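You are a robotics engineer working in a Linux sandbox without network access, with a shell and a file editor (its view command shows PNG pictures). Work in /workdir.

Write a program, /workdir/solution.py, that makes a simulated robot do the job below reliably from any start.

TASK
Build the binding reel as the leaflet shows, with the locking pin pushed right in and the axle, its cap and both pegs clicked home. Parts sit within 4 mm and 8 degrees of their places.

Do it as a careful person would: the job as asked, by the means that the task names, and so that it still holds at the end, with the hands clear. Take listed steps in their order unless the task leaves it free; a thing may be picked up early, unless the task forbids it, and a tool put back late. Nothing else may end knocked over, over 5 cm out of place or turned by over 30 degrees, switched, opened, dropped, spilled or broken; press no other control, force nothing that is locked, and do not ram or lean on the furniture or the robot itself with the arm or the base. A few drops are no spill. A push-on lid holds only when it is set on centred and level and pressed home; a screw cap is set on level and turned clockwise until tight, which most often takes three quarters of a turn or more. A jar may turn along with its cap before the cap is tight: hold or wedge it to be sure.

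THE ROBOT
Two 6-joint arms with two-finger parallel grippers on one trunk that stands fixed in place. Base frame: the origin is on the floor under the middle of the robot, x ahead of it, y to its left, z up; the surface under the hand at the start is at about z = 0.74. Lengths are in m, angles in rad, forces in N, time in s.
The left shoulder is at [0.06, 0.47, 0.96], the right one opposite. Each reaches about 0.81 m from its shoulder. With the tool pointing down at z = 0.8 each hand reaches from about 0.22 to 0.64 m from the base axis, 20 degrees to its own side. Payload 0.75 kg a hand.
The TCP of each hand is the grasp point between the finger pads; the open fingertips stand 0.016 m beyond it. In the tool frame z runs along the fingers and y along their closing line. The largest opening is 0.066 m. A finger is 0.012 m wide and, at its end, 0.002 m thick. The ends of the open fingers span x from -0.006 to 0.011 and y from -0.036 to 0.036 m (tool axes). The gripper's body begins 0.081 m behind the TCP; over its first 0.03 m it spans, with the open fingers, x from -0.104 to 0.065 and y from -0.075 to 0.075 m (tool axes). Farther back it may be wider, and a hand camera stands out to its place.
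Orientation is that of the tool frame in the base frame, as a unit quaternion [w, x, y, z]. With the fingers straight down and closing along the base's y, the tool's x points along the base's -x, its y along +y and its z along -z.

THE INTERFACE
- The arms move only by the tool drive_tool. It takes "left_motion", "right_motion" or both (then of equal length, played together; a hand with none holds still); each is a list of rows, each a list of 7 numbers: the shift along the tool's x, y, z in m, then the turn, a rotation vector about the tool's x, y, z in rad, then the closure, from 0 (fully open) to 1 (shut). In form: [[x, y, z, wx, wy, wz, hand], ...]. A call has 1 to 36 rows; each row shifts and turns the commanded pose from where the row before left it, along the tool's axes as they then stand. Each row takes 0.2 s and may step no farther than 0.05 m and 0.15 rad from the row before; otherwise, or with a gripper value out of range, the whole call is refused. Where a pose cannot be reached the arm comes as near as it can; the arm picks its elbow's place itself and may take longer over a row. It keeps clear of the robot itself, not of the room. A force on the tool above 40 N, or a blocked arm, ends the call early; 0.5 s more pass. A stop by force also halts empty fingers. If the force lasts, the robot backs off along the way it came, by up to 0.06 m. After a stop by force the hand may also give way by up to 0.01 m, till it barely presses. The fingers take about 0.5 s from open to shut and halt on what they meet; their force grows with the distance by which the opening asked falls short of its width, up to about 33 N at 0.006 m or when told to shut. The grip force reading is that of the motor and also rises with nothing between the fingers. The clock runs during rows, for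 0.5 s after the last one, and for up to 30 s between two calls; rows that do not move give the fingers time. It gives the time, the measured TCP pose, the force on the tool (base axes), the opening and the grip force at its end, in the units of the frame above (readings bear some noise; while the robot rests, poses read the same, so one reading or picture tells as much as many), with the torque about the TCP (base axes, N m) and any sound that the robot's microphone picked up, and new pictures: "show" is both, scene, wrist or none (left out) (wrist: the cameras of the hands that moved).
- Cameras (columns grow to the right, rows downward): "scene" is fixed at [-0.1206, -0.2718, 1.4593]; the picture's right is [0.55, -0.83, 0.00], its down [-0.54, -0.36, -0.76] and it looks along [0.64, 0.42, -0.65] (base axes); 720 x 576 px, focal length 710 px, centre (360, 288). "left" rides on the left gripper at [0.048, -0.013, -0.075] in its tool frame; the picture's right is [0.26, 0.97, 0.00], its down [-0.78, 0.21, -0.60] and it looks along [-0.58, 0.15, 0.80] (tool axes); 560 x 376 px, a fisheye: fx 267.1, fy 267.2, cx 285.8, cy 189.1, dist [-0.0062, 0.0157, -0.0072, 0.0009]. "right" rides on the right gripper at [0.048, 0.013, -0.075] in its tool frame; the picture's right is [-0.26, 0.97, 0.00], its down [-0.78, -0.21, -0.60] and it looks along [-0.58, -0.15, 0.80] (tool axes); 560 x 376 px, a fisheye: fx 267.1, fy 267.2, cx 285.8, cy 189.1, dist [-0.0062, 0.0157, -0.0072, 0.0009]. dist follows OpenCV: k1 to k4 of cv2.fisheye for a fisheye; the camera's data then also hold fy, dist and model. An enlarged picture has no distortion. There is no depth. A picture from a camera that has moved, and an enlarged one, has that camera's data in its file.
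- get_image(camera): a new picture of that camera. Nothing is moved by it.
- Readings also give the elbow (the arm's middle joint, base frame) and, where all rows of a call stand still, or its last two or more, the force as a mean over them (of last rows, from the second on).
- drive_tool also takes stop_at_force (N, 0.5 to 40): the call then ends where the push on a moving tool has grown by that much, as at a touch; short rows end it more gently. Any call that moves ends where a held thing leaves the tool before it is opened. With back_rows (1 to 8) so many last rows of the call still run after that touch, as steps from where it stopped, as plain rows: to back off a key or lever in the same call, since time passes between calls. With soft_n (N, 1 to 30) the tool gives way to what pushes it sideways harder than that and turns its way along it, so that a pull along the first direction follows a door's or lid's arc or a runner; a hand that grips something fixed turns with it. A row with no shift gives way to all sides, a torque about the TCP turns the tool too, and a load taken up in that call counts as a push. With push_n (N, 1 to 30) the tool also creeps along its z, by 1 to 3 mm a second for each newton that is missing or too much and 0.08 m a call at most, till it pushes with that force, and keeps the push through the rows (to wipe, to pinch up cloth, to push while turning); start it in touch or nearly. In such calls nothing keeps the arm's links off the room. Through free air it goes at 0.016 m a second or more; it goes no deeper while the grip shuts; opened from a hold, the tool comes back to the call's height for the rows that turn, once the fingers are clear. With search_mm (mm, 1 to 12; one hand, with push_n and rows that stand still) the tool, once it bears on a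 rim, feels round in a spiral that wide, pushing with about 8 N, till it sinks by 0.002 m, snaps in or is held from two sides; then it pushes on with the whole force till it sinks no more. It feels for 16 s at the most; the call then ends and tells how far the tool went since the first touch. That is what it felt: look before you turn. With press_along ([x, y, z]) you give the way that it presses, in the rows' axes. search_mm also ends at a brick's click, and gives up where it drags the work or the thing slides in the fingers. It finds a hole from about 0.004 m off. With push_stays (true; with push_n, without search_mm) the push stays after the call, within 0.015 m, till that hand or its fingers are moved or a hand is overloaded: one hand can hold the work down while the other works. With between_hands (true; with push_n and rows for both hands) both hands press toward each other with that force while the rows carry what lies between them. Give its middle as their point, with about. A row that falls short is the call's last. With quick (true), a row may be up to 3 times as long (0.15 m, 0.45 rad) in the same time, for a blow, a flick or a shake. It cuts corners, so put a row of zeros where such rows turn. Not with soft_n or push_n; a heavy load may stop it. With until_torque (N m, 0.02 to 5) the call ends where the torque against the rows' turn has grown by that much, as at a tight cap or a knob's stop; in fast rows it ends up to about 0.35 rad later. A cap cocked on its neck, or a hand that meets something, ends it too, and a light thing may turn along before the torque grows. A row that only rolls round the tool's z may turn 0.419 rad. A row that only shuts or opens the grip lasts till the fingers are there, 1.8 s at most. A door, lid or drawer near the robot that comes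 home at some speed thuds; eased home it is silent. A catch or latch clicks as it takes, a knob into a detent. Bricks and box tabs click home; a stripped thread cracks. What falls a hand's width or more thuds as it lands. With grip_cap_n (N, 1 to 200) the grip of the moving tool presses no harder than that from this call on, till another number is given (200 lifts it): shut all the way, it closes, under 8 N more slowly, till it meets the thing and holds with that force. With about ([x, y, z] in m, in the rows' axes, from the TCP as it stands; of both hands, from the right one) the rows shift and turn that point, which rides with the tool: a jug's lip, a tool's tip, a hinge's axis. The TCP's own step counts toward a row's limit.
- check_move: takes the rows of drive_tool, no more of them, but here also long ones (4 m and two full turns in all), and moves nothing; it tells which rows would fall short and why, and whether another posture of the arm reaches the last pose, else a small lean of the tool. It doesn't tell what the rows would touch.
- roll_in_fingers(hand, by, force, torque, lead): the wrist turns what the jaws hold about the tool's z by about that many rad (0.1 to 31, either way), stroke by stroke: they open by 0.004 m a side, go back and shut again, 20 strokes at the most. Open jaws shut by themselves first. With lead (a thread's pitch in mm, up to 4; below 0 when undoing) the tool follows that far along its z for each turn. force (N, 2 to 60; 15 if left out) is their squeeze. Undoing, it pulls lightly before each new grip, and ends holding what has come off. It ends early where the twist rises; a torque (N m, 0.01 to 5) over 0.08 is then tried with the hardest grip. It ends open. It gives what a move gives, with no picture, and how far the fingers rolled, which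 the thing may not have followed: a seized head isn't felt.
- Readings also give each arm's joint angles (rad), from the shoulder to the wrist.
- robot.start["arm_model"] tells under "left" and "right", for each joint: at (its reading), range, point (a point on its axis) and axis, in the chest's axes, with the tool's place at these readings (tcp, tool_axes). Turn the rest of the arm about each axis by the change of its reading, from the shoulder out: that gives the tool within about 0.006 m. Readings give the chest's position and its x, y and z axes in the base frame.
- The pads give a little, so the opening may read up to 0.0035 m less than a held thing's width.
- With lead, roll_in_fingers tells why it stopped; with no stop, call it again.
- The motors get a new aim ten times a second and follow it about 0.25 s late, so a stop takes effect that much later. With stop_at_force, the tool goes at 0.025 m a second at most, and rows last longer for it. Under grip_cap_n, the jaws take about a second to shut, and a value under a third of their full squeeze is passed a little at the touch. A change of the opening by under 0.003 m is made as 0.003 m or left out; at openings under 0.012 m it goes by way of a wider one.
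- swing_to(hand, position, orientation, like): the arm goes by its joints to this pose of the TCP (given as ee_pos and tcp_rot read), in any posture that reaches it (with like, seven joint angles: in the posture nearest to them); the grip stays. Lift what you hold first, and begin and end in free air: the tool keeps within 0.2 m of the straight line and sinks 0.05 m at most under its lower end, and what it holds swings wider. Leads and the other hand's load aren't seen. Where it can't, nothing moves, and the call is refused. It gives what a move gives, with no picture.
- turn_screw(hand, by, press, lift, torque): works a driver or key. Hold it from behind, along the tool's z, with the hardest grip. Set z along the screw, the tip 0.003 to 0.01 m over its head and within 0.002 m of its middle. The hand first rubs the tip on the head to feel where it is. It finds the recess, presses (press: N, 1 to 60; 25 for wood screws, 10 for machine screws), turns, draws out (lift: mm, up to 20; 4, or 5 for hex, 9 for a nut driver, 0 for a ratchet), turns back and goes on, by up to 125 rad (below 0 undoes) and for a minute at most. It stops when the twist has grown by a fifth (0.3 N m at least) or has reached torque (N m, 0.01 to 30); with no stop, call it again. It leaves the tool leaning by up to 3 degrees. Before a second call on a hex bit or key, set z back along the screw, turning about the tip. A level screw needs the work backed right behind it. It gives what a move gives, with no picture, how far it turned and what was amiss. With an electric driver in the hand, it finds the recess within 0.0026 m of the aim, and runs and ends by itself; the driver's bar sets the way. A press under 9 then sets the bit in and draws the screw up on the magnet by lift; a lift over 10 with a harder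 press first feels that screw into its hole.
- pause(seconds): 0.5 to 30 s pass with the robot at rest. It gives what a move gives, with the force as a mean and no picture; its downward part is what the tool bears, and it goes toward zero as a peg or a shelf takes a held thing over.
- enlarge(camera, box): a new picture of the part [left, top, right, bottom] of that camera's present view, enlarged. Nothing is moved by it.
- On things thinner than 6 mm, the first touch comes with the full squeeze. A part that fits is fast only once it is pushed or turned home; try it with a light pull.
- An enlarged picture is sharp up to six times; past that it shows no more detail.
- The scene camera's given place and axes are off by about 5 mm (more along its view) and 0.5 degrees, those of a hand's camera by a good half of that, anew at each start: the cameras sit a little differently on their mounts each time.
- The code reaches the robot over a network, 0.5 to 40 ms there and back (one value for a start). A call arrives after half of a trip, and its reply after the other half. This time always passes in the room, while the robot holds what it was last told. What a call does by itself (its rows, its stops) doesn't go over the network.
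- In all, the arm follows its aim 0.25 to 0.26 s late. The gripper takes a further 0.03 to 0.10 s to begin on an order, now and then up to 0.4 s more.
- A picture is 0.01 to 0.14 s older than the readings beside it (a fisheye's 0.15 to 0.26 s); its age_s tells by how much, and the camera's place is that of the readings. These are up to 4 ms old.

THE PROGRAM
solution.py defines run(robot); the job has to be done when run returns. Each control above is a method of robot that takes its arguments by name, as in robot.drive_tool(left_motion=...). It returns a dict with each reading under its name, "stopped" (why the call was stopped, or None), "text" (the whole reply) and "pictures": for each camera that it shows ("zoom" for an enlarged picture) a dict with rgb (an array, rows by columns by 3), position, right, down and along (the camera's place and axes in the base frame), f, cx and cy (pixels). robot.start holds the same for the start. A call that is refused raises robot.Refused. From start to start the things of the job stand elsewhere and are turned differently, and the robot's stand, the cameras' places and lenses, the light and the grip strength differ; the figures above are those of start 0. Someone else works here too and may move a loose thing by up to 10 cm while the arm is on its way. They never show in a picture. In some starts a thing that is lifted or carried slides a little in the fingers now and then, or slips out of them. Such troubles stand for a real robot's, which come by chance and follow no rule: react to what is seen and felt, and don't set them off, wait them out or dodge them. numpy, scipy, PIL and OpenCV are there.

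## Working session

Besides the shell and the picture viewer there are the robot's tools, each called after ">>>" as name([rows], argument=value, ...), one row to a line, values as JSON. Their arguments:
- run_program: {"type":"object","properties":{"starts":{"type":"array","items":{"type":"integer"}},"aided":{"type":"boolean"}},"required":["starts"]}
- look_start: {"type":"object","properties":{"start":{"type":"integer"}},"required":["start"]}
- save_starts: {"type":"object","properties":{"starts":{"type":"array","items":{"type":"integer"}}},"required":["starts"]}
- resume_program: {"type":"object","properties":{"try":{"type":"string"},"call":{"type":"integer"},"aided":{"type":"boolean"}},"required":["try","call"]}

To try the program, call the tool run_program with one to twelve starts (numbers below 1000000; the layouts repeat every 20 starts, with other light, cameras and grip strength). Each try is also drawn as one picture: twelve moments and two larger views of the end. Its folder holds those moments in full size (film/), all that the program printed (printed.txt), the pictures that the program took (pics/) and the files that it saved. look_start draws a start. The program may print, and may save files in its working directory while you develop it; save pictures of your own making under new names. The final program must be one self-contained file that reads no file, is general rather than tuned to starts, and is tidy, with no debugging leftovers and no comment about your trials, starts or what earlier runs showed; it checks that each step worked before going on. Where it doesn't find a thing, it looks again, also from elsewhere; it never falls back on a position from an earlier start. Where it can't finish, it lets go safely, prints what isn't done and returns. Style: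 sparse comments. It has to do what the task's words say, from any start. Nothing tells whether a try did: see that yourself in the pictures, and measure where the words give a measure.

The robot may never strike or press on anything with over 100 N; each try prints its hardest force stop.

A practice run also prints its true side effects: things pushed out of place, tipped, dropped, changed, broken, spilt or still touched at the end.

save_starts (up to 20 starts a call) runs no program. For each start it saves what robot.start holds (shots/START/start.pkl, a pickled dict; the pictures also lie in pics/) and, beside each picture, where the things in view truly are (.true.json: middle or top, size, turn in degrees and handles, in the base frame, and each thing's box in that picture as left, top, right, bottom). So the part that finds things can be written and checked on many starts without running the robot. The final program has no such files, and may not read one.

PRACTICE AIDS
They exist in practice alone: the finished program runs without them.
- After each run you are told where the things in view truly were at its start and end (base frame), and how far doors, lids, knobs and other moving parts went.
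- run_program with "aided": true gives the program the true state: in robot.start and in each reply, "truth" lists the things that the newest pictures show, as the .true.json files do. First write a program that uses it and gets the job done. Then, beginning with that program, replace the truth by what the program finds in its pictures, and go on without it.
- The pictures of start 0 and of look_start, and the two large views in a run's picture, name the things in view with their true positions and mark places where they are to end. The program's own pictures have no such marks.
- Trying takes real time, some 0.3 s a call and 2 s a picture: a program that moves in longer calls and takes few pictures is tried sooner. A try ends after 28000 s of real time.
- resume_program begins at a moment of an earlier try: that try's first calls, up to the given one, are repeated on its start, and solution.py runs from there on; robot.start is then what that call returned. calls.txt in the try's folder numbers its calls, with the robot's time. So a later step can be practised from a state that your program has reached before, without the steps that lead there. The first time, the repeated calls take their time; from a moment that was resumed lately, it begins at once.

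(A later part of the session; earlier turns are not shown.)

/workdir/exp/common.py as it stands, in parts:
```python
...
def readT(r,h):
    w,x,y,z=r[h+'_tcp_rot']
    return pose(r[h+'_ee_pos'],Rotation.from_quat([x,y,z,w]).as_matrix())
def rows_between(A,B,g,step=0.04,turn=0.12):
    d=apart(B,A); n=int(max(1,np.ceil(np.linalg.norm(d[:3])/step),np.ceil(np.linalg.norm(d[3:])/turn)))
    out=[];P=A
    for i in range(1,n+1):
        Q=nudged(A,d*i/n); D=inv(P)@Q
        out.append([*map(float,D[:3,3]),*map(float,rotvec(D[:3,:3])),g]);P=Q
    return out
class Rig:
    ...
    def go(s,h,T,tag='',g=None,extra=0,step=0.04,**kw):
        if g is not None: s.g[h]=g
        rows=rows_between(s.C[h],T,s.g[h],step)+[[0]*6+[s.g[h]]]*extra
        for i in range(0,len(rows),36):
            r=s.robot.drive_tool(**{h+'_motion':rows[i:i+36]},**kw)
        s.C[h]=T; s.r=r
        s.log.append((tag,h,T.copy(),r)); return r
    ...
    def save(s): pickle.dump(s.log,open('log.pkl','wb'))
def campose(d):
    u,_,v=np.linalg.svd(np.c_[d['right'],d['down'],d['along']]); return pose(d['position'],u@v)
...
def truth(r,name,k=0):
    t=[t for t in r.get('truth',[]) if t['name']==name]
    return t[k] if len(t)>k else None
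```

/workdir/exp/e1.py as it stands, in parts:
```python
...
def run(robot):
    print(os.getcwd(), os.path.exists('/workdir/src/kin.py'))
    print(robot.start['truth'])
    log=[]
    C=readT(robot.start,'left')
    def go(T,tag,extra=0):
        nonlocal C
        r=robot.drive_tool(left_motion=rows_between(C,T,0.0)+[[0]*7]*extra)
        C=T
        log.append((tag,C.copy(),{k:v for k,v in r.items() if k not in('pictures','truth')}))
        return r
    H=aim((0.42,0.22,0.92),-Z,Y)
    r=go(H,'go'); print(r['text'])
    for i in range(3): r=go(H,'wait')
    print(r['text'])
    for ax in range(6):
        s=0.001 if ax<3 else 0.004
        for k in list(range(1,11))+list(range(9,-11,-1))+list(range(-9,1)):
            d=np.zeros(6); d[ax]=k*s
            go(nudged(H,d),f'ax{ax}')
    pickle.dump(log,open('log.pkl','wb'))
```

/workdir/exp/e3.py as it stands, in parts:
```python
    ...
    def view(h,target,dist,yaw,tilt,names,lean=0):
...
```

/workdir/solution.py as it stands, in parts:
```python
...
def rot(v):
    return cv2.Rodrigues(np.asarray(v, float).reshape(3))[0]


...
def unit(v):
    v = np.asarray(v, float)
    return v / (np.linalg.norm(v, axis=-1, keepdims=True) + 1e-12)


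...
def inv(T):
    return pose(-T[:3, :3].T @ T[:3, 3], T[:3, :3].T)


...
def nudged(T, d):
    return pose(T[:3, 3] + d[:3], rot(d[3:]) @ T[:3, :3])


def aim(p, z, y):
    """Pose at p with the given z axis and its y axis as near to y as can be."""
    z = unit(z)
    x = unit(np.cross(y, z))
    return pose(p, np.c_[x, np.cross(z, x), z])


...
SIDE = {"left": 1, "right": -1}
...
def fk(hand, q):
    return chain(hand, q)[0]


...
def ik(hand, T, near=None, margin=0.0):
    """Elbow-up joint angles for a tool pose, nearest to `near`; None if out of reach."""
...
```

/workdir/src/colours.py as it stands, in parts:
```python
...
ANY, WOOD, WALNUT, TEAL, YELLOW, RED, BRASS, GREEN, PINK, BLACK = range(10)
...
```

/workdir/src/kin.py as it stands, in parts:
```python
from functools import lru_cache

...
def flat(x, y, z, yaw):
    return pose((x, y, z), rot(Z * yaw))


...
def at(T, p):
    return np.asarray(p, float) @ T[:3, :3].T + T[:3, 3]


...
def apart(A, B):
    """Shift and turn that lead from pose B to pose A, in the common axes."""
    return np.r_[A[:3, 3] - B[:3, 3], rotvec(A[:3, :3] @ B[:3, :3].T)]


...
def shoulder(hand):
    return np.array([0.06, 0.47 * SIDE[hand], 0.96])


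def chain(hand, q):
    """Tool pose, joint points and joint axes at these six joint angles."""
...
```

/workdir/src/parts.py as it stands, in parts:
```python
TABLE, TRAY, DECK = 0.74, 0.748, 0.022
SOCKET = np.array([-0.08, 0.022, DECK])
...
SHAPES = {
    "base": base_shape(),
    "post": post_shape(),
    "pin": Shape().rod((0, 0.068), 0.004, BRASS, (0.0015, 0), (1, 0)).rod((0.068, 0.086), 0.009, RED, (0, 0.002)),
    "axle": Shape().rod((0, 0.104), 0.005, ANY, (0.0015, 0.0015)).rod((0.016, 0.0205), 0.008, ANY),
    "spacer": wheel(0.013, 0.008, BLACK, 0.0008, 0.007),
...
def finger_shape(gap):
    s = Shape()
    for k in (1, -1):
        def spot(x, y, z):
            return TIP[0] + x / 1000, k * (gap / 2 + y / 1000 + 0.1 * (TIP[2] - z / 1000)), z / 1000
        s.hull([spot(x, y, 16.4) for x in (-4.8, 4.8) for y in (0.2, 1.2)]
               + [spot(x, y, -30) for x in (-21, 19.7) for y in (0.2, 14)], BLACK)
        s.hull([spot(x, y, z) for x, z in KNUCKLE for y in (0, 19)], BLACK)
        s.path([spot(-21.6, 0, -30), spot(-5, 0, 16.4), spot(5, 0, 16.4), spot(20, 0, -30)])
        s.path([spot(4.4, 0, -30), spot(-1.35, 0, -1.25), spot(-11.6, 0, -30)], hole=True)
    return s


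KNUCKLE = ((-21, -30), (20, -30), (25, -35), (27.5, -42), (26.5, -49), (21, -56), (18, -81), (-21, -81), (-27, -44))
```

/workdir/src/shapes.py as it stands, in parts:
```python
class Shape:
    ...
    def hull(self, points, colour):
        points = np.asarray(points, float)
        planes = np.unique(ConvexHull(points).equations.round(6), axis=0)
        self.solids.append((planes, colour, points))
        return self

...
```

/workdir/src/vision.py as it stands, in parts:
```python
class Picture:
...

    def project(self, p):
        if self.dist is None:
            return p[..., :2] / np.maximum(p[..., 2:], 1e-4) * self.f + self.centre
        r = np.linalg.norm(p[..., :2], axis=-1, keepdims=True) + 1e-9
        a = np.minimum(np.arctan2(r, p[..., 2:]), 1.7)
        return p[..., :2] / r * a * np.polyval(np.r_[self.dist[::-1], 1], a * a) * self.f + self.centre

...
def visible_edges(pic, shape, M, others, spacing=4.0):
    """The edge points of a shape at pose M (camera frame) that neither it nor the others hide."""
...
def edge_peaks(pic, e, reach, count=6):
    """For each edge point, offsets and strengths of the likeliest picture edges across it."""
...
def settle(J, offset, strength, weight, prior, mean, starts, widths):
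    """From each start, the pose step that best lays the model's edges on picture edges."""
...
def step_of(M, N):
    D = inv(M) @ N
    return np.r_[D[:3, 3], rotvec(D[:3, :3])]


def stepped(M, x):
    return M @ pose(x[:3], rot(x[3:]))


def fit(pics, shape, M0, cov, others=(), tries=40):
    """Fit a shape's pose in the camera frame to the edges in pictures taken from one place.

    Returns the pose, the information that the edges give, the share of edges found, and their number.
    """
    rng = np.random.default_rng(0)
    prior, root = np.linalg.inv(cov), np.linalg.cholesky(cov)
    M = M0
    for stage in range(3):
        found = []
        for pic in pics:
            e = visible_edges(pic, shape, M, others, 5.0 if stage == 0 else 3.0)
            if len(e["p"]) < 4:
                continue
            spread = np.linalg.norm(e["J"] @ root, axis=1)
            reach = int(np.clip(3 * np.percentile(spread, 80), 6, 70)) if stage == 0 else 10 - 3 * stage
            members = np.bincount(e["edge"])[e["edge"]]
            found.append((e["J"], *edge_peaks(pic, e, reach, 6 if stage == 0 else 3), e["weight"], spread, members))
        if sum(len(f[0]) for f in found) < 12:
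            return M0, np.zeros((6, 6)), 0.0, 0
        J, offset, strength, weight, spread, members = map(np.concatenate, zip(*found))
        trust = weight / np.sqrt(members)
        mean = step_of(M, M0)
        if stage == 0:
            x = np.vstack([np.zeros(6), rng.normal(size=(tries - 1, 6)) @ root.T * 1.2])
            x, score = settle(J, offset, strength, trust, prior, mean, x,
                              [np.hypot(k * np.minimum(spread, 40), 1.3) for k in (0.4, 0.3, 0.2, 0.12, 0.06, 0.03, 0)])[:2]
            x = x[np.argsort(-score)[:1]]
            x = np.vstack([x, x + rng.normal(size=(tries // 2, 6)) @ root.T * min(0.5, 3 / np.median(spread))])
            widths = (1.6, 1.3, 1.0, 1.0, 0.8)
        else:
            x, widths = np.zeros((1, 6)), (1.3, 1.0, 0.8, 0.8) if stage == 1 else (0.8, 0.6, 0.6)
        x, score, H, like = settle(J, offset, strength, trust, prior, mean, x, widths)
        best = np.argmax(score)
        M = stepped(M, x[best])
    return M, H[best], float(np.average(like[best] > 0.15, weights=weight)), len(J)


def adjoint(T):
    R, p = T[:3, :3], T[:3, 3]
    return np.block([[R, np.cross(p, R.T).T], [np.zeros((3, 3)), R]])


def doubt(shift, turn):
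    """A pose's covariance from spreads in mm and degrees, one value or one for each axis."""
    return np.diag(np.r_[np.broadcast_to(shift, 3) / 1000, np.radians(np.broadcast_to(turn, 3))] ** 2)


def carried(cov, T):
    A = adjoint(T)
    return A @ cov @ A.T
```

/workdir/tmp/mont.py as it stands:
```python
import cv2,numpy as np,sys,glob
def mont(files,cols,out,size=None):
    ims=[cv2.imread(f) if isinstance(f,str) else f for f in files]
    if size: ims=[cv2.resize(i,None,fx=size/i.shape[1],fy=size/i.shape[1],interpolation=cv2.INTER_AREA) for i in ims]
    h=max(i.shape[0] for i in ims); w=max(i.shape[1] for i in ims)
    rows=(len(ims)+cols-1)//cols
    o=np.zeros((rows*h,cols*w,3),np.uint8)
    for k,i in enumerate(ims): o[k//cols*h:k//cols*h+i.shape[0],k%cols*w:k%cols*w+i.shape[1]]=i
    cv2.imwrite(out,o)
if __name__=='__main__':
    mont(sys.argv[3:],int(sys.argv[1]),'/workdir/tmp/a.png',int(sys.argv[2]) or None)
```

```bash
cd /workdir
cat > tmp/layouts.py <<'EOF'
exec(open('/workdir/tmp/lib.py').read())
def truths(s):
    out={}
    for f in glob.glob(f'/workdir/shots/{s}/pics/*.true.json'):
        d=json.load(open(f)); d=d if isinstance(d,list) else d.get('things',d)
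        for t in d:
            out.setdefault(t['name'],[])
            if not any(np.allclose(t['centre'],u['centre']) for u in out[t['name']]): out[t['name']].append(t)
    return out
if __name__=='__main__':
  for s in range(20):
    t=truths(s); b=t['reel base'][0]; B=flat(*b['centre'][:2],TABLE,np.radians(b['yaw']))
    so=at(B,SOCKET); d=np.linalg.norm((so-shoulder('left'))[:2])
    def f(n): 
        return (*t[n][0]['centre'][:2],t[n][0]['yaw']) if n in t else None
    print(s,'base',f('reel base'),'d %.3f'%d,'red',f('red parts tray'),'green',f('green parts tray'),'leaf',f('binding reel leaflet'),'bar',f('guide bar'))
EOF
python tmp/layouts.py
```

```text
0 base (0.465, 0.23, -24.0) d 0.389 red None green (0.492, -0.13, -89.0) leaf None bar (0.524, 0.49, -90.0)
1 base (0.451, 0.174, 27.0) d 0.440 red None green (0.446, -0.156, -97.0) leaf None bar (0.468, 0.49, -17.0)
2 base (0.41, 0.207, 170.0) d 0.519 red None green (0.437, -0.151, -80.0) leaf None bar (0.442, 0.477, -109.0)
3 base (0.545, 0.229, 104.0) d 0.582 red None green (0.482, -0.108, -90.0) leaf None bar (0.511, 0.492, -95.0)
4 base (0.451, 0.225, -58.0) d 0.403 red None green (0.486, -0.104, -89.0) leaf None bar (0.524, 0.49, -90.0)
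5 base (0.506, 0.109, 45.0) d 0.549 red None green (0.494, -0.19, -90.0) leaf None bar (0.513, 0.421, -129.0)
6 base (0.478, 0.187, 119.0) d 0.569 red None green (0.442, -0.143, -86.0) leaf None bar (0.441, 0.494, -104.0)
7 base (0.533, 0.214, -110.0) d 0.554 red None green (0.484, -0.134, -89.0) leaf None bar (0.51, 0.552, -86.0)
8 base (0.428, 0.116, 142.0) d 0.593 red (0.436, 0.444, -92.0) green (0.444, -0.19, -90.0) leaf (0.76, 0.099, -76.0) bar (0.475, 0.457, 20.0)
9 base (0.434, 0.262, -86.0) d 0.410 red None green (0.441, -0.042, -91.0) leaf (0.748, 0.219, -81.0) bar (0.474, 0.588, -99.0)
10 base (0.426, 0.271, -59.0) d 0.364 red (0.394, 0.59, -90.0) green (0.387, -0.046, -93.0) leaf (0.7, 0.282, -89.0) bar (0.407, 0.606, -95.0)
11 base (0.456, 0.289, -78.0) d 0.413 red None green (0.428, -0.085, -98.0) leaf None bar (0.464, 0.584, -84.0)
12 base (0.483, 0.308, -94.0) d 0.458 red (0.494, 0.59, -90.0) green (0.488, -0.029, -88.0) leaf None bar (0.522, 0.561, -105.0)
13 base (0.411, 0.28, 105.0) d 0.444 red None green (0.444, -0.034, -97.0) leaf (0.724, 0.313, -91.0) bar (0.449, 0.566, 71.0)
14 base (0.404, 0.223, -16.0) d 0.341 red None green (0.446, -0.135, -82.0) leaf (0.759, 0.188, -92.0) bar (0.46, 0.576, 74.0)
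15 base (0.477, 0.205, -156.0) d 0.559 red None green (0.481, -0.095, -95.0) leaf None bar (0.509, 0.511, -72.0)
16 base (0.479, 0.109, 133.0) d 0.631 red (0.444, 0.447, -104.0) green (0.43, -0.232, -90.0) leaf None bar (0.466, 0.434, 26.0)
17 base (0.46, 0.248, 152.0) d 0.538 red None green (0.493, -0.133, -82.0) leaf None bar (0.489, 0.493, -88.0)
18 base (0.417, 0.146, -153.0) d 0.535 red None green (0.44, -0.146, -89.0) leaf (0.726, 0.15, -90.0) bar (0.447, 0.458, 85.0)
19 base (0.402, 0.217, -109.0) d 0.430 red None green (0.386, -0.118, -91.0) leaf None bar (0.43, 0.547, 62.0)
```

View /workdir/runs/008_start0/film.png

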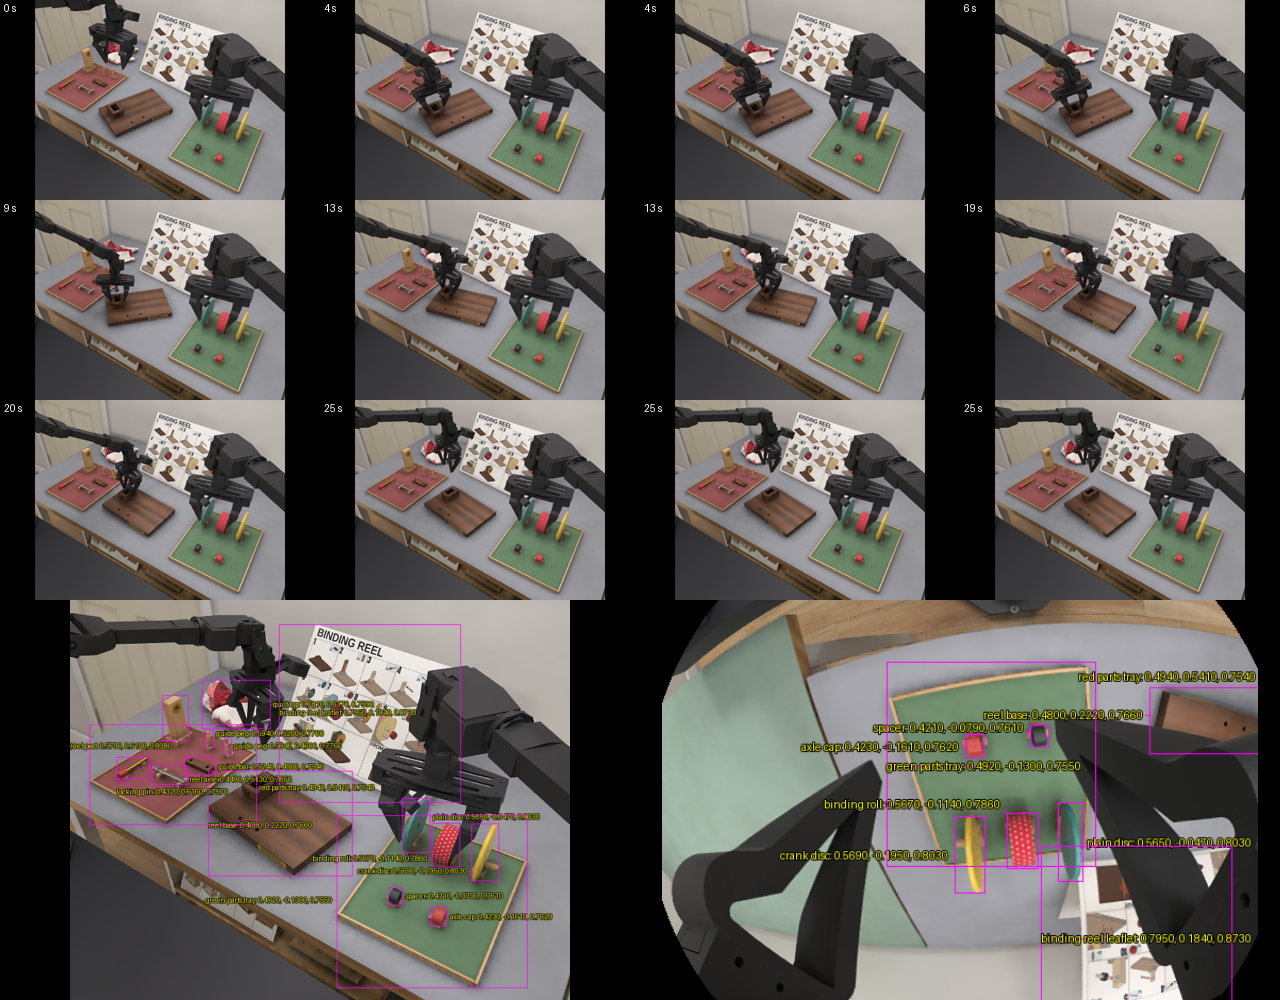

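```bash
cd /workdir && cat > exp/e5.py <<'EOF'
def run(robot):
    g=Rig(robot); rng=np.random.default_rng(1)
    b=truth(robot.start,'reel base'); c=np.array(b['centre'])
    for h in ('left','right'):
        s=SIDE[h]
        if h=='left': T0=aim(c+[-0.07,0.05,0.13],(0.25,-0.15,-1),(0.3,1,0))
        else: T0=aim((0.40,0.10,0.90),(0.1,0.8,-0.6),(-1,0,0))
        q0=ik(h,T0); print(h,q0)
        amp=np.array([.04,.04,-.04,.06,.05,-.06])
        seq=np.r_[np.arange(0,1.01,.25),np.arange(.875,-1.01,-.125),np.arange(-.875,0.51,.125)]
        for u in seq:
            g.go(h,fk(h,q0+amp*u),'A',extra=2,show='wrist')
        n=0
        while n<26:
            if h=='left': p=np.array([rng.uniform(.28,.6),rng.uniform(.08,.5),rng.uniform(.87,.97)])
            else: p=np.array([rng.uniform(.28,.5),rng.uniform(-.08,.2),rng.uniform(.92,.98)])
            T=aim(p,unit(c-p)+rng.normal(size=3)*.3+[0,0,-.3],rot(Z*rng.uniform(-1.6,1.6)*(1 if h=='left' else .5))@(Y if h=='left' else unit([-1,.5,0])))
            q=ik(h,T,margin=.01)
            if q is None or abs(q[3])>1.3 or q[4]<.35 or T[2,2]>-.3: continue
            cam=T@inv(readT(robot.start,h))@campose(robot.start['pictures'][h])
            if unit(at(inv(cam),c))[2]<.8: continue
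            if at(T,(-.115,0,-.12))[0]>.6: continue
            n+=1; g.go(h,T,'B',extra=2,show='wrist')
        if h=='left': g.go(h,aim((.35,.52,1.05),-Z,Y))
    for l in g.log:
        l[3].pop('text',None)
    g.log.append(('start',None,None,robot.start))
    g.save()
EOF
cat src/{kin,shapes,colours,vision,parts}.py exp/common.py exp/e5.py > solution.py
```

```text
(no output)
```

>>> run_program(starts=[0,29], aided=true)

```text
start 0: the program ran to its end; ended at 230 s after 119 calls; force stops 0; side effects: none; picture: runs/009_start0/film.png
truly, at the start (base frame, m): reel base middle [0.465, 0.23, 0.766], turned -24.0 degrees; reel post middle [0.579, 0.61, 0.808], turned -96.0 degrees; locking pin middle [0.432, 0.616, 0.757], turned -90.0 degrees; spacer middle [0.421, -0.079, 0.761], turned -161.0 degrees; plain disc middle [0.565, -0.047, 0.803], turned -164.0 degrees; binding roll middle [0.567, -0.114, 0.786], turned -161.0 degrees; crank disc middle [0.569, -0.195, 0.803], turned 92.0 degrees; guide bar middle [0.524, 0.49, 0.754], turned -90.0 degrees; reel axle middle [0.449, 0.513, 0.765], turned -91.0 degrees; axle cap middle [0.423, -0.161, 0.762], turned 95.0 degrees; guide peg middle [0.594, 0.52, 0.776], turned -90.0 degrees; guide peg middle [0.594, 0.46, 0.776], turned -90.0 degrees; green parts tray middle [0.492, -0.13, 0.755], turned -89.0 degrees
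truly, at the end (base frame, m): reel base middle [0.465, 0.23, 0.766], turned -24.0 degrees; reel post middle [0.579, 0.61, 0.808], turned -96.0 degrees; locking pin middle [0.432, 0.616, 0.757], turned -90.0 degrees; spacer middle [0.421, -0.079, 0.761], turned -161.0 degrees; plain disc middle [0.565, -0.047, 0.803], turned -164.0 degrees; binding roll middle [0.567, -0.114, 0.786], turned -161.0 degrees; crank disc middle [0.569, -0.195, 0.803], turned 92.0 degrees; guide bar middle [0.524, 0.49, 0.754], turned -90.0 degrees; reel axle middle [0.449, 0.513, 0.765], turned -91.0 degrees; axle cap middle [0.423, -0.161, 0.762], turned 95.0 degrees; guide peg middle [0.594, 0.52, 0.776], turned -90.0 degrees; guide peg middle [0.594, 0.46, 0.776], turned -90.0 degrees; green parts tray middle [0.492, -0.13, 0.755], turned -89.0 degrees; red parts tray middle [0.494, 0.541, 0.754], turned -90.0 degrees
left [0.51176776 0.06972183 2.09305435 0.01251727 0.69528093 0.20227601]
right [ 0.90909123  0.74250959  1.24541711  0.9949088   0.51162507 -1.34697776]

start 29: the program ran to its end; ended at 225 s after 119 calls; force stops 0; side effects: none; picture: runs/009_start29/film.png
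truly, at the start (base frame, m): reel base middle [0.434, 0.262, 0.766], turned -86.0 degrees; reel post middle [0.529, 0.66, 0.808], turned -96.0 degrees; locking pin middle [0.382, 0.665, 0.757], turned -90.0 degrees; spacer middle [0.372, 0.011, 0.761], turned -164.0 degrees; plain disc middle [0.517, 0.038, 0.803], turned -167.0 degrees; binding roll middle [0.516, -0.029, 0.786], turned -164.0 degrees; crank disc middle [0.515, -0.11, 0.803], turned 89.0 degrees; guide bar middle [0.474, 0.588, 0.754], turned -99.0 degrees; reel axle middle [0.399, 0.562, 0.765], turned -91.0 degrees; axle cap middle [0.37, -0.071, 0.762], turned 92.0 degrees; guide peg middle [0.544, 0.57, 0.776], turned -90.0 degrees; guide peg middle [0.544, 0.51, 0.776], turned -90.0 degrees; green parts tray middle [0.441, -0.042, 0.755], turned -91.0 degrees; red parts tray middle [0.444, 0.59, 0.754], turned -90.0 degrees; binding reel leaflet middle [0.748, 0.219, 0.873], turned -81.0 degrees
truly, at the end (base frame, m): reel base middle [0.434, 0.262, 0.766], turned -86.0 degrees; reel post middle [0.529, 0.66, 0.808], turned -96.0 degrees; locking pin middle [0.382, 0.665, 0.757], turned -90.0 degrees; spacer middle [0.372, 0.011, 0.761], turned -164.0 degrees; plain disc middle [0.517, 0.038, 0.803], turned -167.0 degrees; binding roll middle [0.516, -0.029, 0.786], turned -164.0 degrees; crank disc middle [0.515, -0.11, 0.803], turned 89.0 degrees; guide bar middle [0.474, 0.588, 0.754], turned -99.0 degrees; reel axle middle [0.399, 0.562, 0.765], turned -91.0 degrees; axle cap middle [0.37, -0.071, 0.762], turned 92.0 degrees; guide peg middle [0.544, 0.57, 0.776], turned -90.0 degrees; guide peg middle [0.544, 0.51, 0.776], turned -90.0 degrees; green parts tray middle [0.441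, -0.042, 0.755], turned -91.0 degrees; red parts tray middle [0.444, 0.59, 0.754], turned -90.0 degrees; binding reel leaflet middle [0.748, 0.219, 0.873], turned -81.0 degrees
left [ 0.46741148 -0.05418669  2.24807105  0.03309242  0.6650058   0.14325086]
right [ 0.90909123  0.74250959  1.24541711  0.9949088   0.51162507 -1.34697776]
```

```bash
cd /workdir && python - <<'EOF'
s=open('src/vision.py').read()
s=s.replace('''    def project(self, p):''','''    def reduced(self, k):
        small = copy.copy(self)
        small.size = self.size // k
        w, h = small.size * k
        small.rgb = cv2.resize(self.rgb[:h, :w], tuple(small.size), interpolation=cv2.INTER_AREA)
        small.tone, small.f, small.centre = np.log(small.rgb + 25), self.f / k, (self.centre + 0.5) / k - 0.5
        return small

    def project(self, p):''')
a=s.index('def fit('); b=s.index('def adjoint')
s=s[:a]+'''def fit(pics, shape, M0, cov, others=(), tries=40):
    """Fit a shape's pose in the camera frame to the edges in pictures taken from one place.

    Returns the pose, the information that the edges give, the share of edges found, and their number.
    """
    rng = np.random.default_rng(0)
    prior, root = np.linalg.inv(cov), np.linalg.cholesky(cov)
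    M, stage, most = M0, 0, 8
    while stage < 3:
        found, coarse = [], 1
        for pic in pics:
            e = visible_edges(pic, shape, M, others, 5.0 if stage == 0 else 3.0)
            if len(e["p"]) < 4:
                continue
            wide = np.percentile(np.linalg.norm(e["J"] @ root, axis=1), 80)
            k = int(min(wide / 9, np.ptp(e["px"], axis=0).max() / 50, most)) if stage == 0 else 1
            if k > 1:
                pic, wide, coarse = pic.reduced(k), wide / k, max(coarse, k)
                e = visible_edges(pic, shape, M, others, 3.0)
            reach = int(np.clip(3 * wide, 6, 60)) if stage == 0 else 10 - 3 * stage
            if len(e["p"]):
                found.append((e["J"], *edge_peaks(pic, e, reach, 6 if stage == 0 else 3), e["weight"],
                              np.bincount(e["edge"])[e["edge"]]))
        if sum(len(f[0]) for f in found) < 12:
            return M0, np.zeros((6, 6)), 0.0, 0
        J, offset, strength, weight, members = map(np.concatenate, zip(*found))
        data = J, offset, strength, weight / np.sqrt(members), prior, step_of(M, M0)
        if stage == 0:
            spread = np.linalg.norm(J @ root, axis=1)
            x = np.vstack([np.zeros(6), rng.normal(size=(tries - 1, 6)) @ root.T * 1.2])
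            x, score = settle(*data, x, [np.hypot(k * np.minimum(spread, 40), 1.3)
                                         for k in (0.4, 0.3, 0.2, 0.12, 0.06, 0.03, 0)])[:2]
            x = x[np.argsort(-score)[:1]]
            x = np.vstack([x, x + rng.normal(size=(tries // 2, 6)) @ root.T * min(0.5, 3 / np.median(spread))])
            widths = (1.6, 1.3, 1.0, 1.0, 0.8)
        else:
            x, widths = np.zeros((1, 6)), (1.3, 1.0, 0.8, 0.8) if stage == 1 else (0.8, 0.6, 0.6)
        x, score, H, like = settle(*data, x, widths)
        best = np.argmax(score)
        M = stepped(M, x[best])
        if stage == 0 and most > 0 and (coarse > 1 or np.abs(J @ x[best]).max() > 10):
            root, most = np.linalg.cholesky(np.linalg.inv(prior + H[best] / 60)), coarse // 3
        else:
            stage += 1
    return M, H[best], float(np.average(like[best] > 0.15, weights=weight)), len(J)


'''+s[b:]
open('src/vision.py','w').write(s)
k=open('src/kin.py').read().replace('from functools import lru_cache','import copy\nfrom functools import lru_cache')
open('src/kin.py','w').write(k)
p=open('src/parts.py').read()
p=p.replace('''[spot(x, y, -30) for x in (-21, 19.7) for y in (0.2, 14)], BLACK)
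        s.hull([spot(x, y, z) for x, z in KNUCKLE for y in (0, 19)], BLACK)''','''[spot(x, y, -30) for x, y in ((-21, 0.2), (19.7, 0.2), (-15, 17.6), (14, 17.6))], BLACK)
        s.hull([spot(x * narrow, y, z) for x, z in KNUCKLE for y, narrow in ((0.2, 1), (19, 0.72))], BLACK)''')
open('src/parts.py','w').write(p)
EOF
cat tmp/f8.py; cat > tmp/g1.py <<'EOF'
exec(open('/workdir/tmp/lib.py').read()); exec(open('/workdir/exp/common.py').read())
def white_of(d):
    rgb=np.asarray(d['rgb'],float)[::3,::3].reshape(-1,3); v=rgb.max(1); s=(v-rgb.min(1))/(v+1)
    w=np.median(rgb[(s<.2)&(v>90)&(v<245)],0); return w/w.mean()
for run in ('009_start0','009_start29'):
    log=pickle.load(open(f'runs/{run}/log.pkl','rb')); start=log[-1][3]
    b=truth(start,'reel base'); B=flat(*b['centre'][:2],TABLE,np.radians(b['yaw']))
    out=[]
    for h in SIDE:
        mount=inv(readT(start,h))@campose(start['pictures'][h]); t=time.time()
        for tag,hh,C,r in log[:-1]:
            if hh!=h or not tag: continue
            pic=Picture(r['pictures'][h],white_of(r['pictures'][h]))
            M0=inv(pic.pose)@B; cov=carried(doubt(7,3),inv(B)@readT(r,h))
            M,H,share,n=fit([pic],SHAPES['base'],M0,cov,[(finger_shape(.066),inv(mount))])
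            out.append(dict(h=h,tag=tag,C=C,T=readT(r,h),q=np.delete(r[h+'_joint angles'],2),M=M,H=H,share=share,n=n,mount=mount,B=B))
        print(run,h,'t',time.time()-t,np.array([o['share'] for o in out if o['h']==h]))
    pickle.dump(out,open(f'tmp/{run}.fits','wb'))
EOF
python tmp/g1.py
```

```text
exec(open('tmp/lib.py').read()); exec(open('tmp/models.py').read()); exec(open('exp/common.py').read())
np.set_printoptions(precision=2)
def white_of(pic):
    px=np.stack(np.meshgrid(np.arange(4,pic.size[0],4),np.arange(4,pic.size[1],4)),-1).reshape(-1,2)
    p=hitz(pic,px,.74); c=pic.rgb[px[:,1],px[:,0]]
    ok=(p[:,0]>.25)&(p[:,0]<.7)&(p[:,1]>-.35)&(p[:,1]<.65)&(c.min(1)>80)&(c.max(1)<245)&(c.max(1)<1.33*c.min(1))
    c=c[ok]; c=c/c[:,1:2]
    m=np.median(c,0)
    for w in (.12,.06,.04): m=np.median(c[np.abs(c-m).max(1)<w],0)
    return m,ok.sum()
S={}
for s in range(20):
    st=pickle.load(open(f'shots/{s}/start.pkl','rb'))
    print(s,[ (np.round(white_of(Picture(d))[0][[0,2]],2).tolist()) for c,d in st['pictures'].items()],end='\n' if s%2 else ' ')
    for cam in ('scene',):
        pic=Picture(st['pictures'][cam]); w=white_of(pic)[0]
        for t in json.load(open(f'shots/{s}/pics/000_{cam}.true.json'))['things']:
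            if 'yaw' not in t: continue
            p=np.array(t['centre']); n=t['name']
            if 'tray' in n: p=at(flat(*p[:2],.748,np.radians(t['yaw'])),(.09,-.1,0))
            if 'disc' in n or 'roll' in n: p=p+Z*.025
            if 'base' in n: p=at(flat(*p[:2],.762,np.radians(t['yaw'])),(.06,0,0))
            px=np.round(pic.project(at(inv(pic.pose),p))).astype(int)
            if not pic.shows(px): continue
            c=np.median(pic.rgb[px[1]-2:px[1]+3,px[0]-2:px[0]+3].reshape(-1,3),0)/w
            S.setdefault(n,[]).append(c)
for n,c in S.items():
    c=np.array(c); hsv=cv2.cvtColor((c/255).astype(np.float32)[None],cv2.COLOR_RGB2HSV)[0]; hsv[:,0]=(hsv[:,0]+60)%360-60
    print(n,len(c),*[np.percentile(hsv[:,k],[20,50,80]) for k in range(3)])
009_start0 left t 8.955554246902466 [0.93 0.94 0.92 0.92 0.89 0.9  0.89 0.91 0.91 0.93 0.94 0.91 0.93 0.92 0.93 0.94 0.92 0.93 0.94 0.94 0.92 0.94 0.95 0.94 0.95 0.94 0.93 0.95 0.93 0.94 0.93 0.93 0.93 0.93 0.95 0.95 0.93 0.92 0.86
 0.89 0.9  0.96 0.94 0.92 0.95 0.96 0.91 0.97 0.97 0.96 0.95 0.94 0.97 0.95 0.97 0.98 0.93 0.96 0.96]
009_start0 right t 9.146233320236206 [0.92 0.95 0.94 0.95 0.95 0.95 0.95 0.95 0.94 0.93 0.96 0.95 0.95 0.94 0.94 0.93 0.94 0.95 0.94 0.93 0.95 0.95 0.94 0.94 0.95 0.95 0.95 0.96 0.95 0.96 0.96 0.96 0.96 0.93 0.92 0.89 0.94 0.94 0.92
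 0.92 0.9  0.94 0.93 0.9  0.98 0.91 0.95 0.91 0.97 0.93 0.92 0.91 0.92 0.92 0.9  0.94 0.92 0.88 0.91]
009_start29 left t 11.486186742782593 [0.87 0.86 0.85 0.84 0.83 0.85 0.84 0.84 0.84 0.85 0.86 0.86 0.87 0.87 0.88 0.87 0.88 0.85 0.86 0.86 0.89 0.88 0.86 0.85 0.86 0.88 0.88 0.88 0.88 0.87 0.86 0.86 0.85 0.89 0.88 0.91 0.94 0.9  0.85
 0.93 0.94 0.91 0.84 0.87 0.87 0.8  0.89 0.92 0.93 0.96 0.86 0.87 0.93 0.9  0.91 0.91 0.9  0.86 0.88]
009_start29 right t 8.428430080413818 [0.9  0.86 0.89 0.89 0.9  0.9  0.9  0.9  0.9  0.91 0.89 0.91 0.91 0.91 0.89 0.89 0.87 0.87 0.87 0.87 0.86 0.86 0.85 0.86 0.89 0.89 0.88 0.88 0.9  0.89 0.89 0.9  0.9  0.9  0.83 0.91 0.93 0.94 0.8
 0.92 0.69 0.93 0.9  0.91 0.99 0.81 0.93 0.89 0.9  0.82 0.9  0.88 0.9  0.91 0.92 0.86 0.78 0.74 0.89]
```

```bash
cd /workdir && cat > tmp/g2.py <<'EOF'
exec(open('/workdir/tmp/lib.py').read())
from scipy.optimize import least_squares
def torque(h,q):
    T,pts,ax=chain(h,q); el,wr=pts[2],pts[3]
    masses=[((pts[0]+el)/2,.8),((el+wr)/2,.75),(wr+T[:3,2]*.08,.9)]
    first=[0,0,1,2,2,2]
    return np.array([sum(np.cross(p-pts[j],-Z*9.8*m)@ax[j] for p,m in masses[first[j]:]) for j in range(6)])
def features(h,q,prev,mode):
    f=[np.ones(6)]
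    if 's' in mode: f.append(torque(h,q)*.3)
    if 'g' in mode: f.append(q-np.array([.5,.1,1.8,0,.8,0]))
    if 'b' in mode: f.append(np.sign(q-prev))
    if 't' in mode: f.append(np.tanh(torque(h,q)*20)*[0,0,0,1,1,0])
    if 'w' in mode: f+= [np.sin(q),np.cos(q)]
    return np.array(f)
if __name__=='__main__':
  for run in ('009_start0','009_start29'):
    D=pickle.load(open(f'tmp/{run}.fits','rb'))
    for h in SIDE:
        d=[o for o in D if o['h']==h]
        for i,o in enumerate(d): o['q']=ik(h,o['T'],o['q']); o['prev']=d[i-1]['q'] if i else o['q']
        for mode in ('','s','sb','sbt','sbtg'):
            for o in d: o['f']=features(h,o['q'],o['prev'],mode)
            nf=len(d[0]['f'])
            def errs(x,dd):
                B=stepped(d[0]['B'],np.r_[x[0:2],0,0,0,x[2]]); mount=stepped(d[0]['mount'],x[3:9]); k=x[9:].reshape(nf,6)
                return np.array([apart(B@inv(o['M'])@inv(mount),fk(h,o['q']+(o['f']*k).sum(0))) for o in dd])
            use=[o for i,o in enumerate(d) if o['tag']=='B' or i%6==0]
            sig=np.r_[.0004,.0004,.005,[.003]*3,[.006]*3,[.04]*6,[.02]*(6*nf-6)]
            r=least_squares(lambda x:np.r_[(errs(x,use)/[.001,.001,.001,.005,.005,.005]).ravel(),x/sig],np.zeros(len(sig)))
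            e=errs(r.x,use)*1000
            print(run,h,mode,'rms',e.std(0))
            if mode in('sbt',):
                print('  mount',r.x[3:9]*1000); print(r.x[9:].reshape(nf,6)*1000)
                B=stepped(d[0]['B'],np.r_[r.x[0:2],0,0,0,r.x[2]]); mount=stepped(d[0]['mount'],r.x[3:9])
                if run=='009_start0':
                  A=[o for o in d if o['tag']=='A']; q0=ik(h,A[0]['C'])
                  tab=np.array([np.r_[ik(h,o['C'])[0]-q0[0],o['q']-ik(h,o['C']),ik(h,B@inv(o['M'])@inv(mount),o['q'])-o['q']]*1000 for o in A])
                  tab[:,7:]-=tab[:,7:].mean(0)
                  print(np.round(tab[1::1]).astype(int)[:30])
EOF
python tmp/g2.py
```

```text
009_start0 left  rms [0.54 0.35 0.5  1.74 1.94 1.68]
009_start0 left s rms [0.48 0.34 0.52 1.75 1.94 1.43]
009_start0 left sb rms [0.48 0.36 0.52 1.72 1.89 1.47]
009_start0 left sbt rms [0.46 0.36 0.52 1.77 1.96 1.41]
  mount [-3.17 -1.02 -2.66 -2.17  1.35  1.  ]
[[-1.98  2.02  1.1  -3.11 10.57 27.72]
 [-0.   -0.36 -3.49 -6.38 -3.31  0.  ]
 [-0.21  0.02 -0.17  0.14 -0.17 -0.57]
 [ 0.    0.    0.   -1.16  0.72  0.  ]]
[[ 10   1 -10   3   1   3   4   0   0   0  -1  -1   2]
 [ 20  -1 -11   6   5   1   3   1   0   0  -3   1   3]
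 [ 30   1 -10   6   3   3   4  -1   0   2   1  -4  -1]
 [ 40  -4 -11   8   3   1   2  -2   0   1   3  -3  -3]
 [ 35  -2  -5   1  12   8 -10  -2  -1   3   2  -4  -3]
 [ 30   3  -2  -1   7   7  -6  -1   1  -1   1   0  -3]
 [ 25   2   4  -7   7   7  -2  -2   0   1   2  -1  -2]
 [ 20   2   9 -10   4  12  -2   0   0   1   0  -1   0]
 [ 15   4  11  -3   4   6  -1   1   0  -1   0   1  -1]
 [ 10  -2   8   1   9   3 -11   0   0   1   2  -2  -3]
 [  5  -3  12  -2  12   3 -15   1   0   0  -2   1   3]
 [  0   0  15  -5  11   7 -10   0   0   1  -1  -1   1]
 [ -5  -1   9   2   9   2  -5  -1   0  -1   2   2  -2]
 [-10   2  12  -3  12   8  -6   0   0  -1   1   1  -1]
 [-15   1   6   4   6   0  -2   0   0   0   0   1   0]
 [-20   1  11   0  10   4  -6   1   0  -1  -2   1   3]
 [-25  -4  15  -6  16  10 -14   1  -1   0  -2   0   3]
 [-30   0  12  -3  14   4  -9   2   0  -1  -4   0   3]
 [-35  -3  15  -9   7   6  -8   1  -1   1  -1   0   1]
 [-40   1  12 -10   7  11  -5  -1   0  -1   2   0  -2]
 [-35  -5   7  -3   8   1  -2   0   0   0  -1   1   2]
 [-30   0   3   2  -2  -5   6   0   0  -1   1   3   0]
 [-25  -3  -3   6   5   0   0   1   0  -1   0   1  -1]
 [-20  -8  -9  11  11  -7  -8   1   1  -2  -2   3   2]
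 [-15  -5  -8  11  11  -6  -6   1   0  -1  -3   2   4]
 [-10  -7  -6  12  10  -7  -6   1   0   0  -2   0   2]
 [ -5  -6  -8   9   3   0   2   0  -1   1   1  -2  -1]
 [  0  -7  -7   8   3   1  -4   0   0   0   2  -1  -2]
 [  5  -7 -11  13   8  -7  -8   1   0   0   1   1   0]
 [ 10  -6 -12  12   3  -5  -2  -1   0   0   1   0  -2]]
009_start0 left sbtg rms [0.34 0.3  0.45 1.81 1.98 1.79]
009_start0 right  rms [0.77 0.51 0.71 1.65 2.99 2.64]
009_start0 right s rms [0.76 0.53 0.65 1.88 2.79 2.74]
009_start0 right sb rms [0.75 0.52 0.66 1.82 2.77 2.73]
009_start0 right sbt rms [0.74 0.52 0.67 1.81 2.74 2.78]
  mount [0.1  2.18 3.89 5.08 3.97 0.35]
[[-15.8   14.22 -12.21  11.6   49.71 -91.98]
 [  0.    -1.47   1.29  -8.67   2.42   0.  ]
 [ -0.04   0.14   0.46  -0.43   0.13  -0.63]
 [  0.    -0.     0.    -1.17  -0.55   0.  ]]
[[ 10  -3 -15  21  -8  -5   0  -1  -1   2   5   0  -5]
 [ 20  -2 -18  22 -11  -4   3  -1  -1   2   4   1  -4]
 [ 30  -1 -17  23  -5  -5  -3   0   0   0  -1   1   2]
 [ 40  -2 -14  19 -12  -1   2   0   0   2   2  -1  -1]
 [ 35   0  -9  15   4  -1 -10   0   0  -1  -3   5   4]
 [ 30   2  -3   9   6   0 -13  -1  -1   2   4  -1  -4]
 [ 25   1   1   6   9   2 -10  -1   1  -2  -2   3   2]
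 [ 20   3   6   0  -6   5  -1   0   1   0   1   0  -1]
 [ 15   0  10  -2  -2   7  -4   0   1  -3  -6   2   5]
 [ 10   2  15  -8 -16  11  12   1   1  -2  -4   0   4]
 [  5   2  21 -10 -11   9   7   1   0  -2  -8   1   7]
 [  0   2  25 -14 -15   9  12   0   0   0   0   0   0]
 [ -5   0  30 -16  -6  15   2   1  -1   1  -2  -3   3]
 [-10   3  29 -11  -5   7   1   0   1  -2  -4   1   3]
 [-15   2  28 -10  -7   8   0   0   1  -2  -2   1   2]
 [-20   1  30 -10   0   8  -5   0   0   0   3  -1  -3]
 [-25   5  26  -6   2   3  -7  -1   1  -3  -4   3   3]
 [-30   3  27  -5  -4   1   1   0   0   0   0   0   2]
 [-35   4  30  -8   0   6  -5   0   1  -1   1   1   0]
 [-40   2  31 -11   2   9  -9   0   0  -1  -3  -1   4]
 [-35  -2  25  -6 -14   6   8   1  -1   3   1  -3  -1]
 [-30  -1  20  -1 -11   3   8   0  -1   1   2  -4  -6]
 [-25  -2  14   4 -11   0   4  -1   0   1   5   0  -5]
 [-20  -2   8  10  -9  -6   6   0   1  -3  -4   2   3]
 [-15  -2   3   5 -19  -2  13  -1   1   2   5   1  -8]
 [-10  -1  -1   7 -18   3  15   1   0   0  -1  -3   1]
 [ -5  -2  -6   7  -5  -1   4   0   0  -1  -2   1   1]
 [  0   0  -6   4 -20   0  20   0  -1   1   0  -2  -1]
 [  5  -4  -5   0 -21   6  19  -1   1   0   5   2  -5]
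 [ 10  -3  -5   1 -16   0  12   0  -1   3   6  -2  -3]]
009_start0 right sbtg rms [0.69 0.45 0.61 2.05 2.68 2.79]
009_start29 left  rms [0.82 0.64 0.67 2.43 3.46 2.31]
009_start29 left s rms [0.78 0.69 0.55 2.95 3.47 2.34]
009_start29 left sb rms [0.77 0.69 0.54 2.98 3.46 2.17]
009_start29 left sbt rms [0.72 0.71 0.55 2.99 3.51 2.25]
  mount [-1.17  4.99  9.63  4.22 -2.05  1.13]
[[-22.19  11.91  -6.67  39.53  43.24 -84.53]
 [  0.    -1.91 -11.15  -2.93 -10.47   0.  ]
 [ -0.78  -0.29  -0.62  -0.6   -0.85  -0.72]
 [ -0.    -0.    -0.    -1.55   1.29   0.  ]]
009_start29 left sbtg rms [0.65 0.6  0.59 2.98 3.46 2.75]
009_start29 right  rms [0.75 0.59 0.79 2.42 2.49 2.7 ]
009_start29 right s rms [0.71 0.56 0.76 2.38 2.43 2.78]
009_start29 right sb rms [0.71 0.53 0.73 2.44 2.5  2.8 ]
009_start29 right sbt rms [0.69 0.54 0.72 2.47 2.46 2.88]
  mount [-0.96  1.51 -2.48  3.07 -3.06 -2.91]
[[ -8.27   5.04  -5.72   0.25  42.87 -31.15]
 [ -0.     2.32  -6.16 -17.45   3.5   -0.  ]
 [ -0.05  -0.05   0.57  -0.24   0.12  -0.81]
 [  0.     0.     0.    -0.03  -1.16   0.  ]]
009_start29 right sbtg rms [0.64 0.42 0.6  2.22 2.29 3.19]
```

```bash
cd /workdir
python - <<'EOF'
import pickle,numpy as np
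log=pickle.load(open('/workdir/runs/009_start0/log.pkl','rb')); r=log[40][3]
print({k:v for k,v in r.items() if k not in('pictures','truth')}); print({k:v for k,v in r['pictures']['left'].items() if k!='rgb'})
EOF
cat > exp/e7.py <<'EOF'
def run(robot):
    np.set_printoptions(suppress=True,precision=1,linewidth=200)
    g=Rig(robot); rng=np.random.default_rng(1)
    def go(h,Ts):
        rows=[];P=g.C[h]
        for Q in Ts:
            rows+=rows_between(P,Q,0.);P=Q
        g.r=robot.drive_tool(**{h+'_motion':rows}); g.C[h]=P
        return ik(h,readT(g.r,h),np.delete(g.r[h+'_joint angles'],2))
    for h,T0,back in (('left',aim((.46,.12,.90),(0,0,-1),(0,1,0)),Z),('right',aim((.36,.08,.87),(0,.85,-.5),(-1,0,0)),-X)):
        g.go(h,T0)
        for trial in range(3):
          T=nudged(T0,np.r_[rng.normal(size=3)*.01,0,0,0]); qd=ik(h,T)
          def err(q): return (fk(h,q)[:3,3]-T[:3,3])*1000
          for name,n,dist in (('fast',1,.015),('mid',3,.015),('slow',8,.015)):
            c=qd.copy(); out=[]
            for i in range(5):
                C=fk(h,c); line=[nudged(C,np.r_[back*dist*k/n,0,0,0]) for k in range(n,-1,-1)]
                q=go(h,line[:1]+line+line[-1:]); out.append(err(q)); c+=qd-q
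            print(h,name,*out)
          for name,n in (('jfast',1),('jmid',3),('jslow',8)):
            c=qd.copy(); out=[]; off=np.array([.02,-.03,-.0,.03,.03,.03]); off[2]=-.025
            for i in range(5):
                line=[fk(h,c+off*k/n) for k in range(n,-1,-1)]
                q=go(h,line[:1]+line+line[-1:]); out.append(err(q)); c+=qd-q
            print(h,name,*out)
          c=qd.copy(); out=[]; off=np.array([.012,.02,-.02,.015,.015,.015])
          for i in range(5):
                q=go(h,[fk(h,c+off*(-1)**k*(1-k/10)) for k in range(11)]+[fk(h,c)]); out.append(err(q)); c+=qd-q
          print(h,'dither',*out)
          c=qd.copy(); out=[]; go(h,[nudged(T,np.r_[back*.02,0,0,0])]*2)
          for i in range(9):
                q=go(h,[fk(h,c)]*2); out.append(err(q)); c+=qd-q
          print(h,'integ',*out)
        if h=='left': g.go(h,aim((.35,.52,1.05),-Z,Y))
EOF
cat src/{kin,shapes,colours,vision,parts}.py exp/common.py exp/e7.py > solution.py
```

```text
{'stopped': None, 't': 66.4, 'left_ee_pos': [0.3626, 0.4003, 0.9385], 'left_tcp_rot': [0.077, -0.247, 0.926, -0.274], 'left_contact_force': [3.2, 0.4, 0.0], 'left_mean force': [3.22, 0.43, -0.36], 'left_moment': [-0.04, 0.08, -0.09], 'left_finger_gap': 0.066, 'left_grip_force': 0.1, 'left_joint angles': [-0.099, -0.213, 0.0, 2.347, 0.702, 0.876, -0.005], 'left_elbow': [0.0551, 0.4689, 1.266], 'right_ee_pos': [0.326, -0.1342, 1.019], 'right_tcp_rot': [-0.006, 0.001, 1.0, -0.005], 'right_contact_force': [0.1, 0.6, -0.3], 'right_mean force': [0.09, 0.12, 0.23], 'right_moment': [0.03, 0.01, 0.0], 'right_finger_gap': 0.066, 'right_grip_force': 0.1, 'right_joint angles': [0.899, 0.25, 0.0, 1.377, 0.003, 1.531, 0.901], 'right_elbow': [0.1419, -0.367, 1.2361], "left joints allow a turn about the tool's z of":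 [2.967, -2.967], 'chest position': [-0.0, 0.0, 0.96], 'chest axes': [[1.0, 0.0, 0.0], [0.0, 1.0, 0.0], [0.0, 0.0, 1.0]]}
{'position': array([0.3054, 0.4021, 1.0075]), 'right': array([-0.6232,  0.5746, -0.5304]), 'down': array([0.4202, 0.8182, 0.3925]), 'along': array([ 0.6595,  0.0217, -0.7514]), 'f': 267.1, 'cx': 285.8, 'cy': 189.1, 'fy': 267.2, 'dist': array([-0.0062,  0.0157, -0.0072,  0.0009]), 'model': 'fisheye', 'age_s': 0.182}
```

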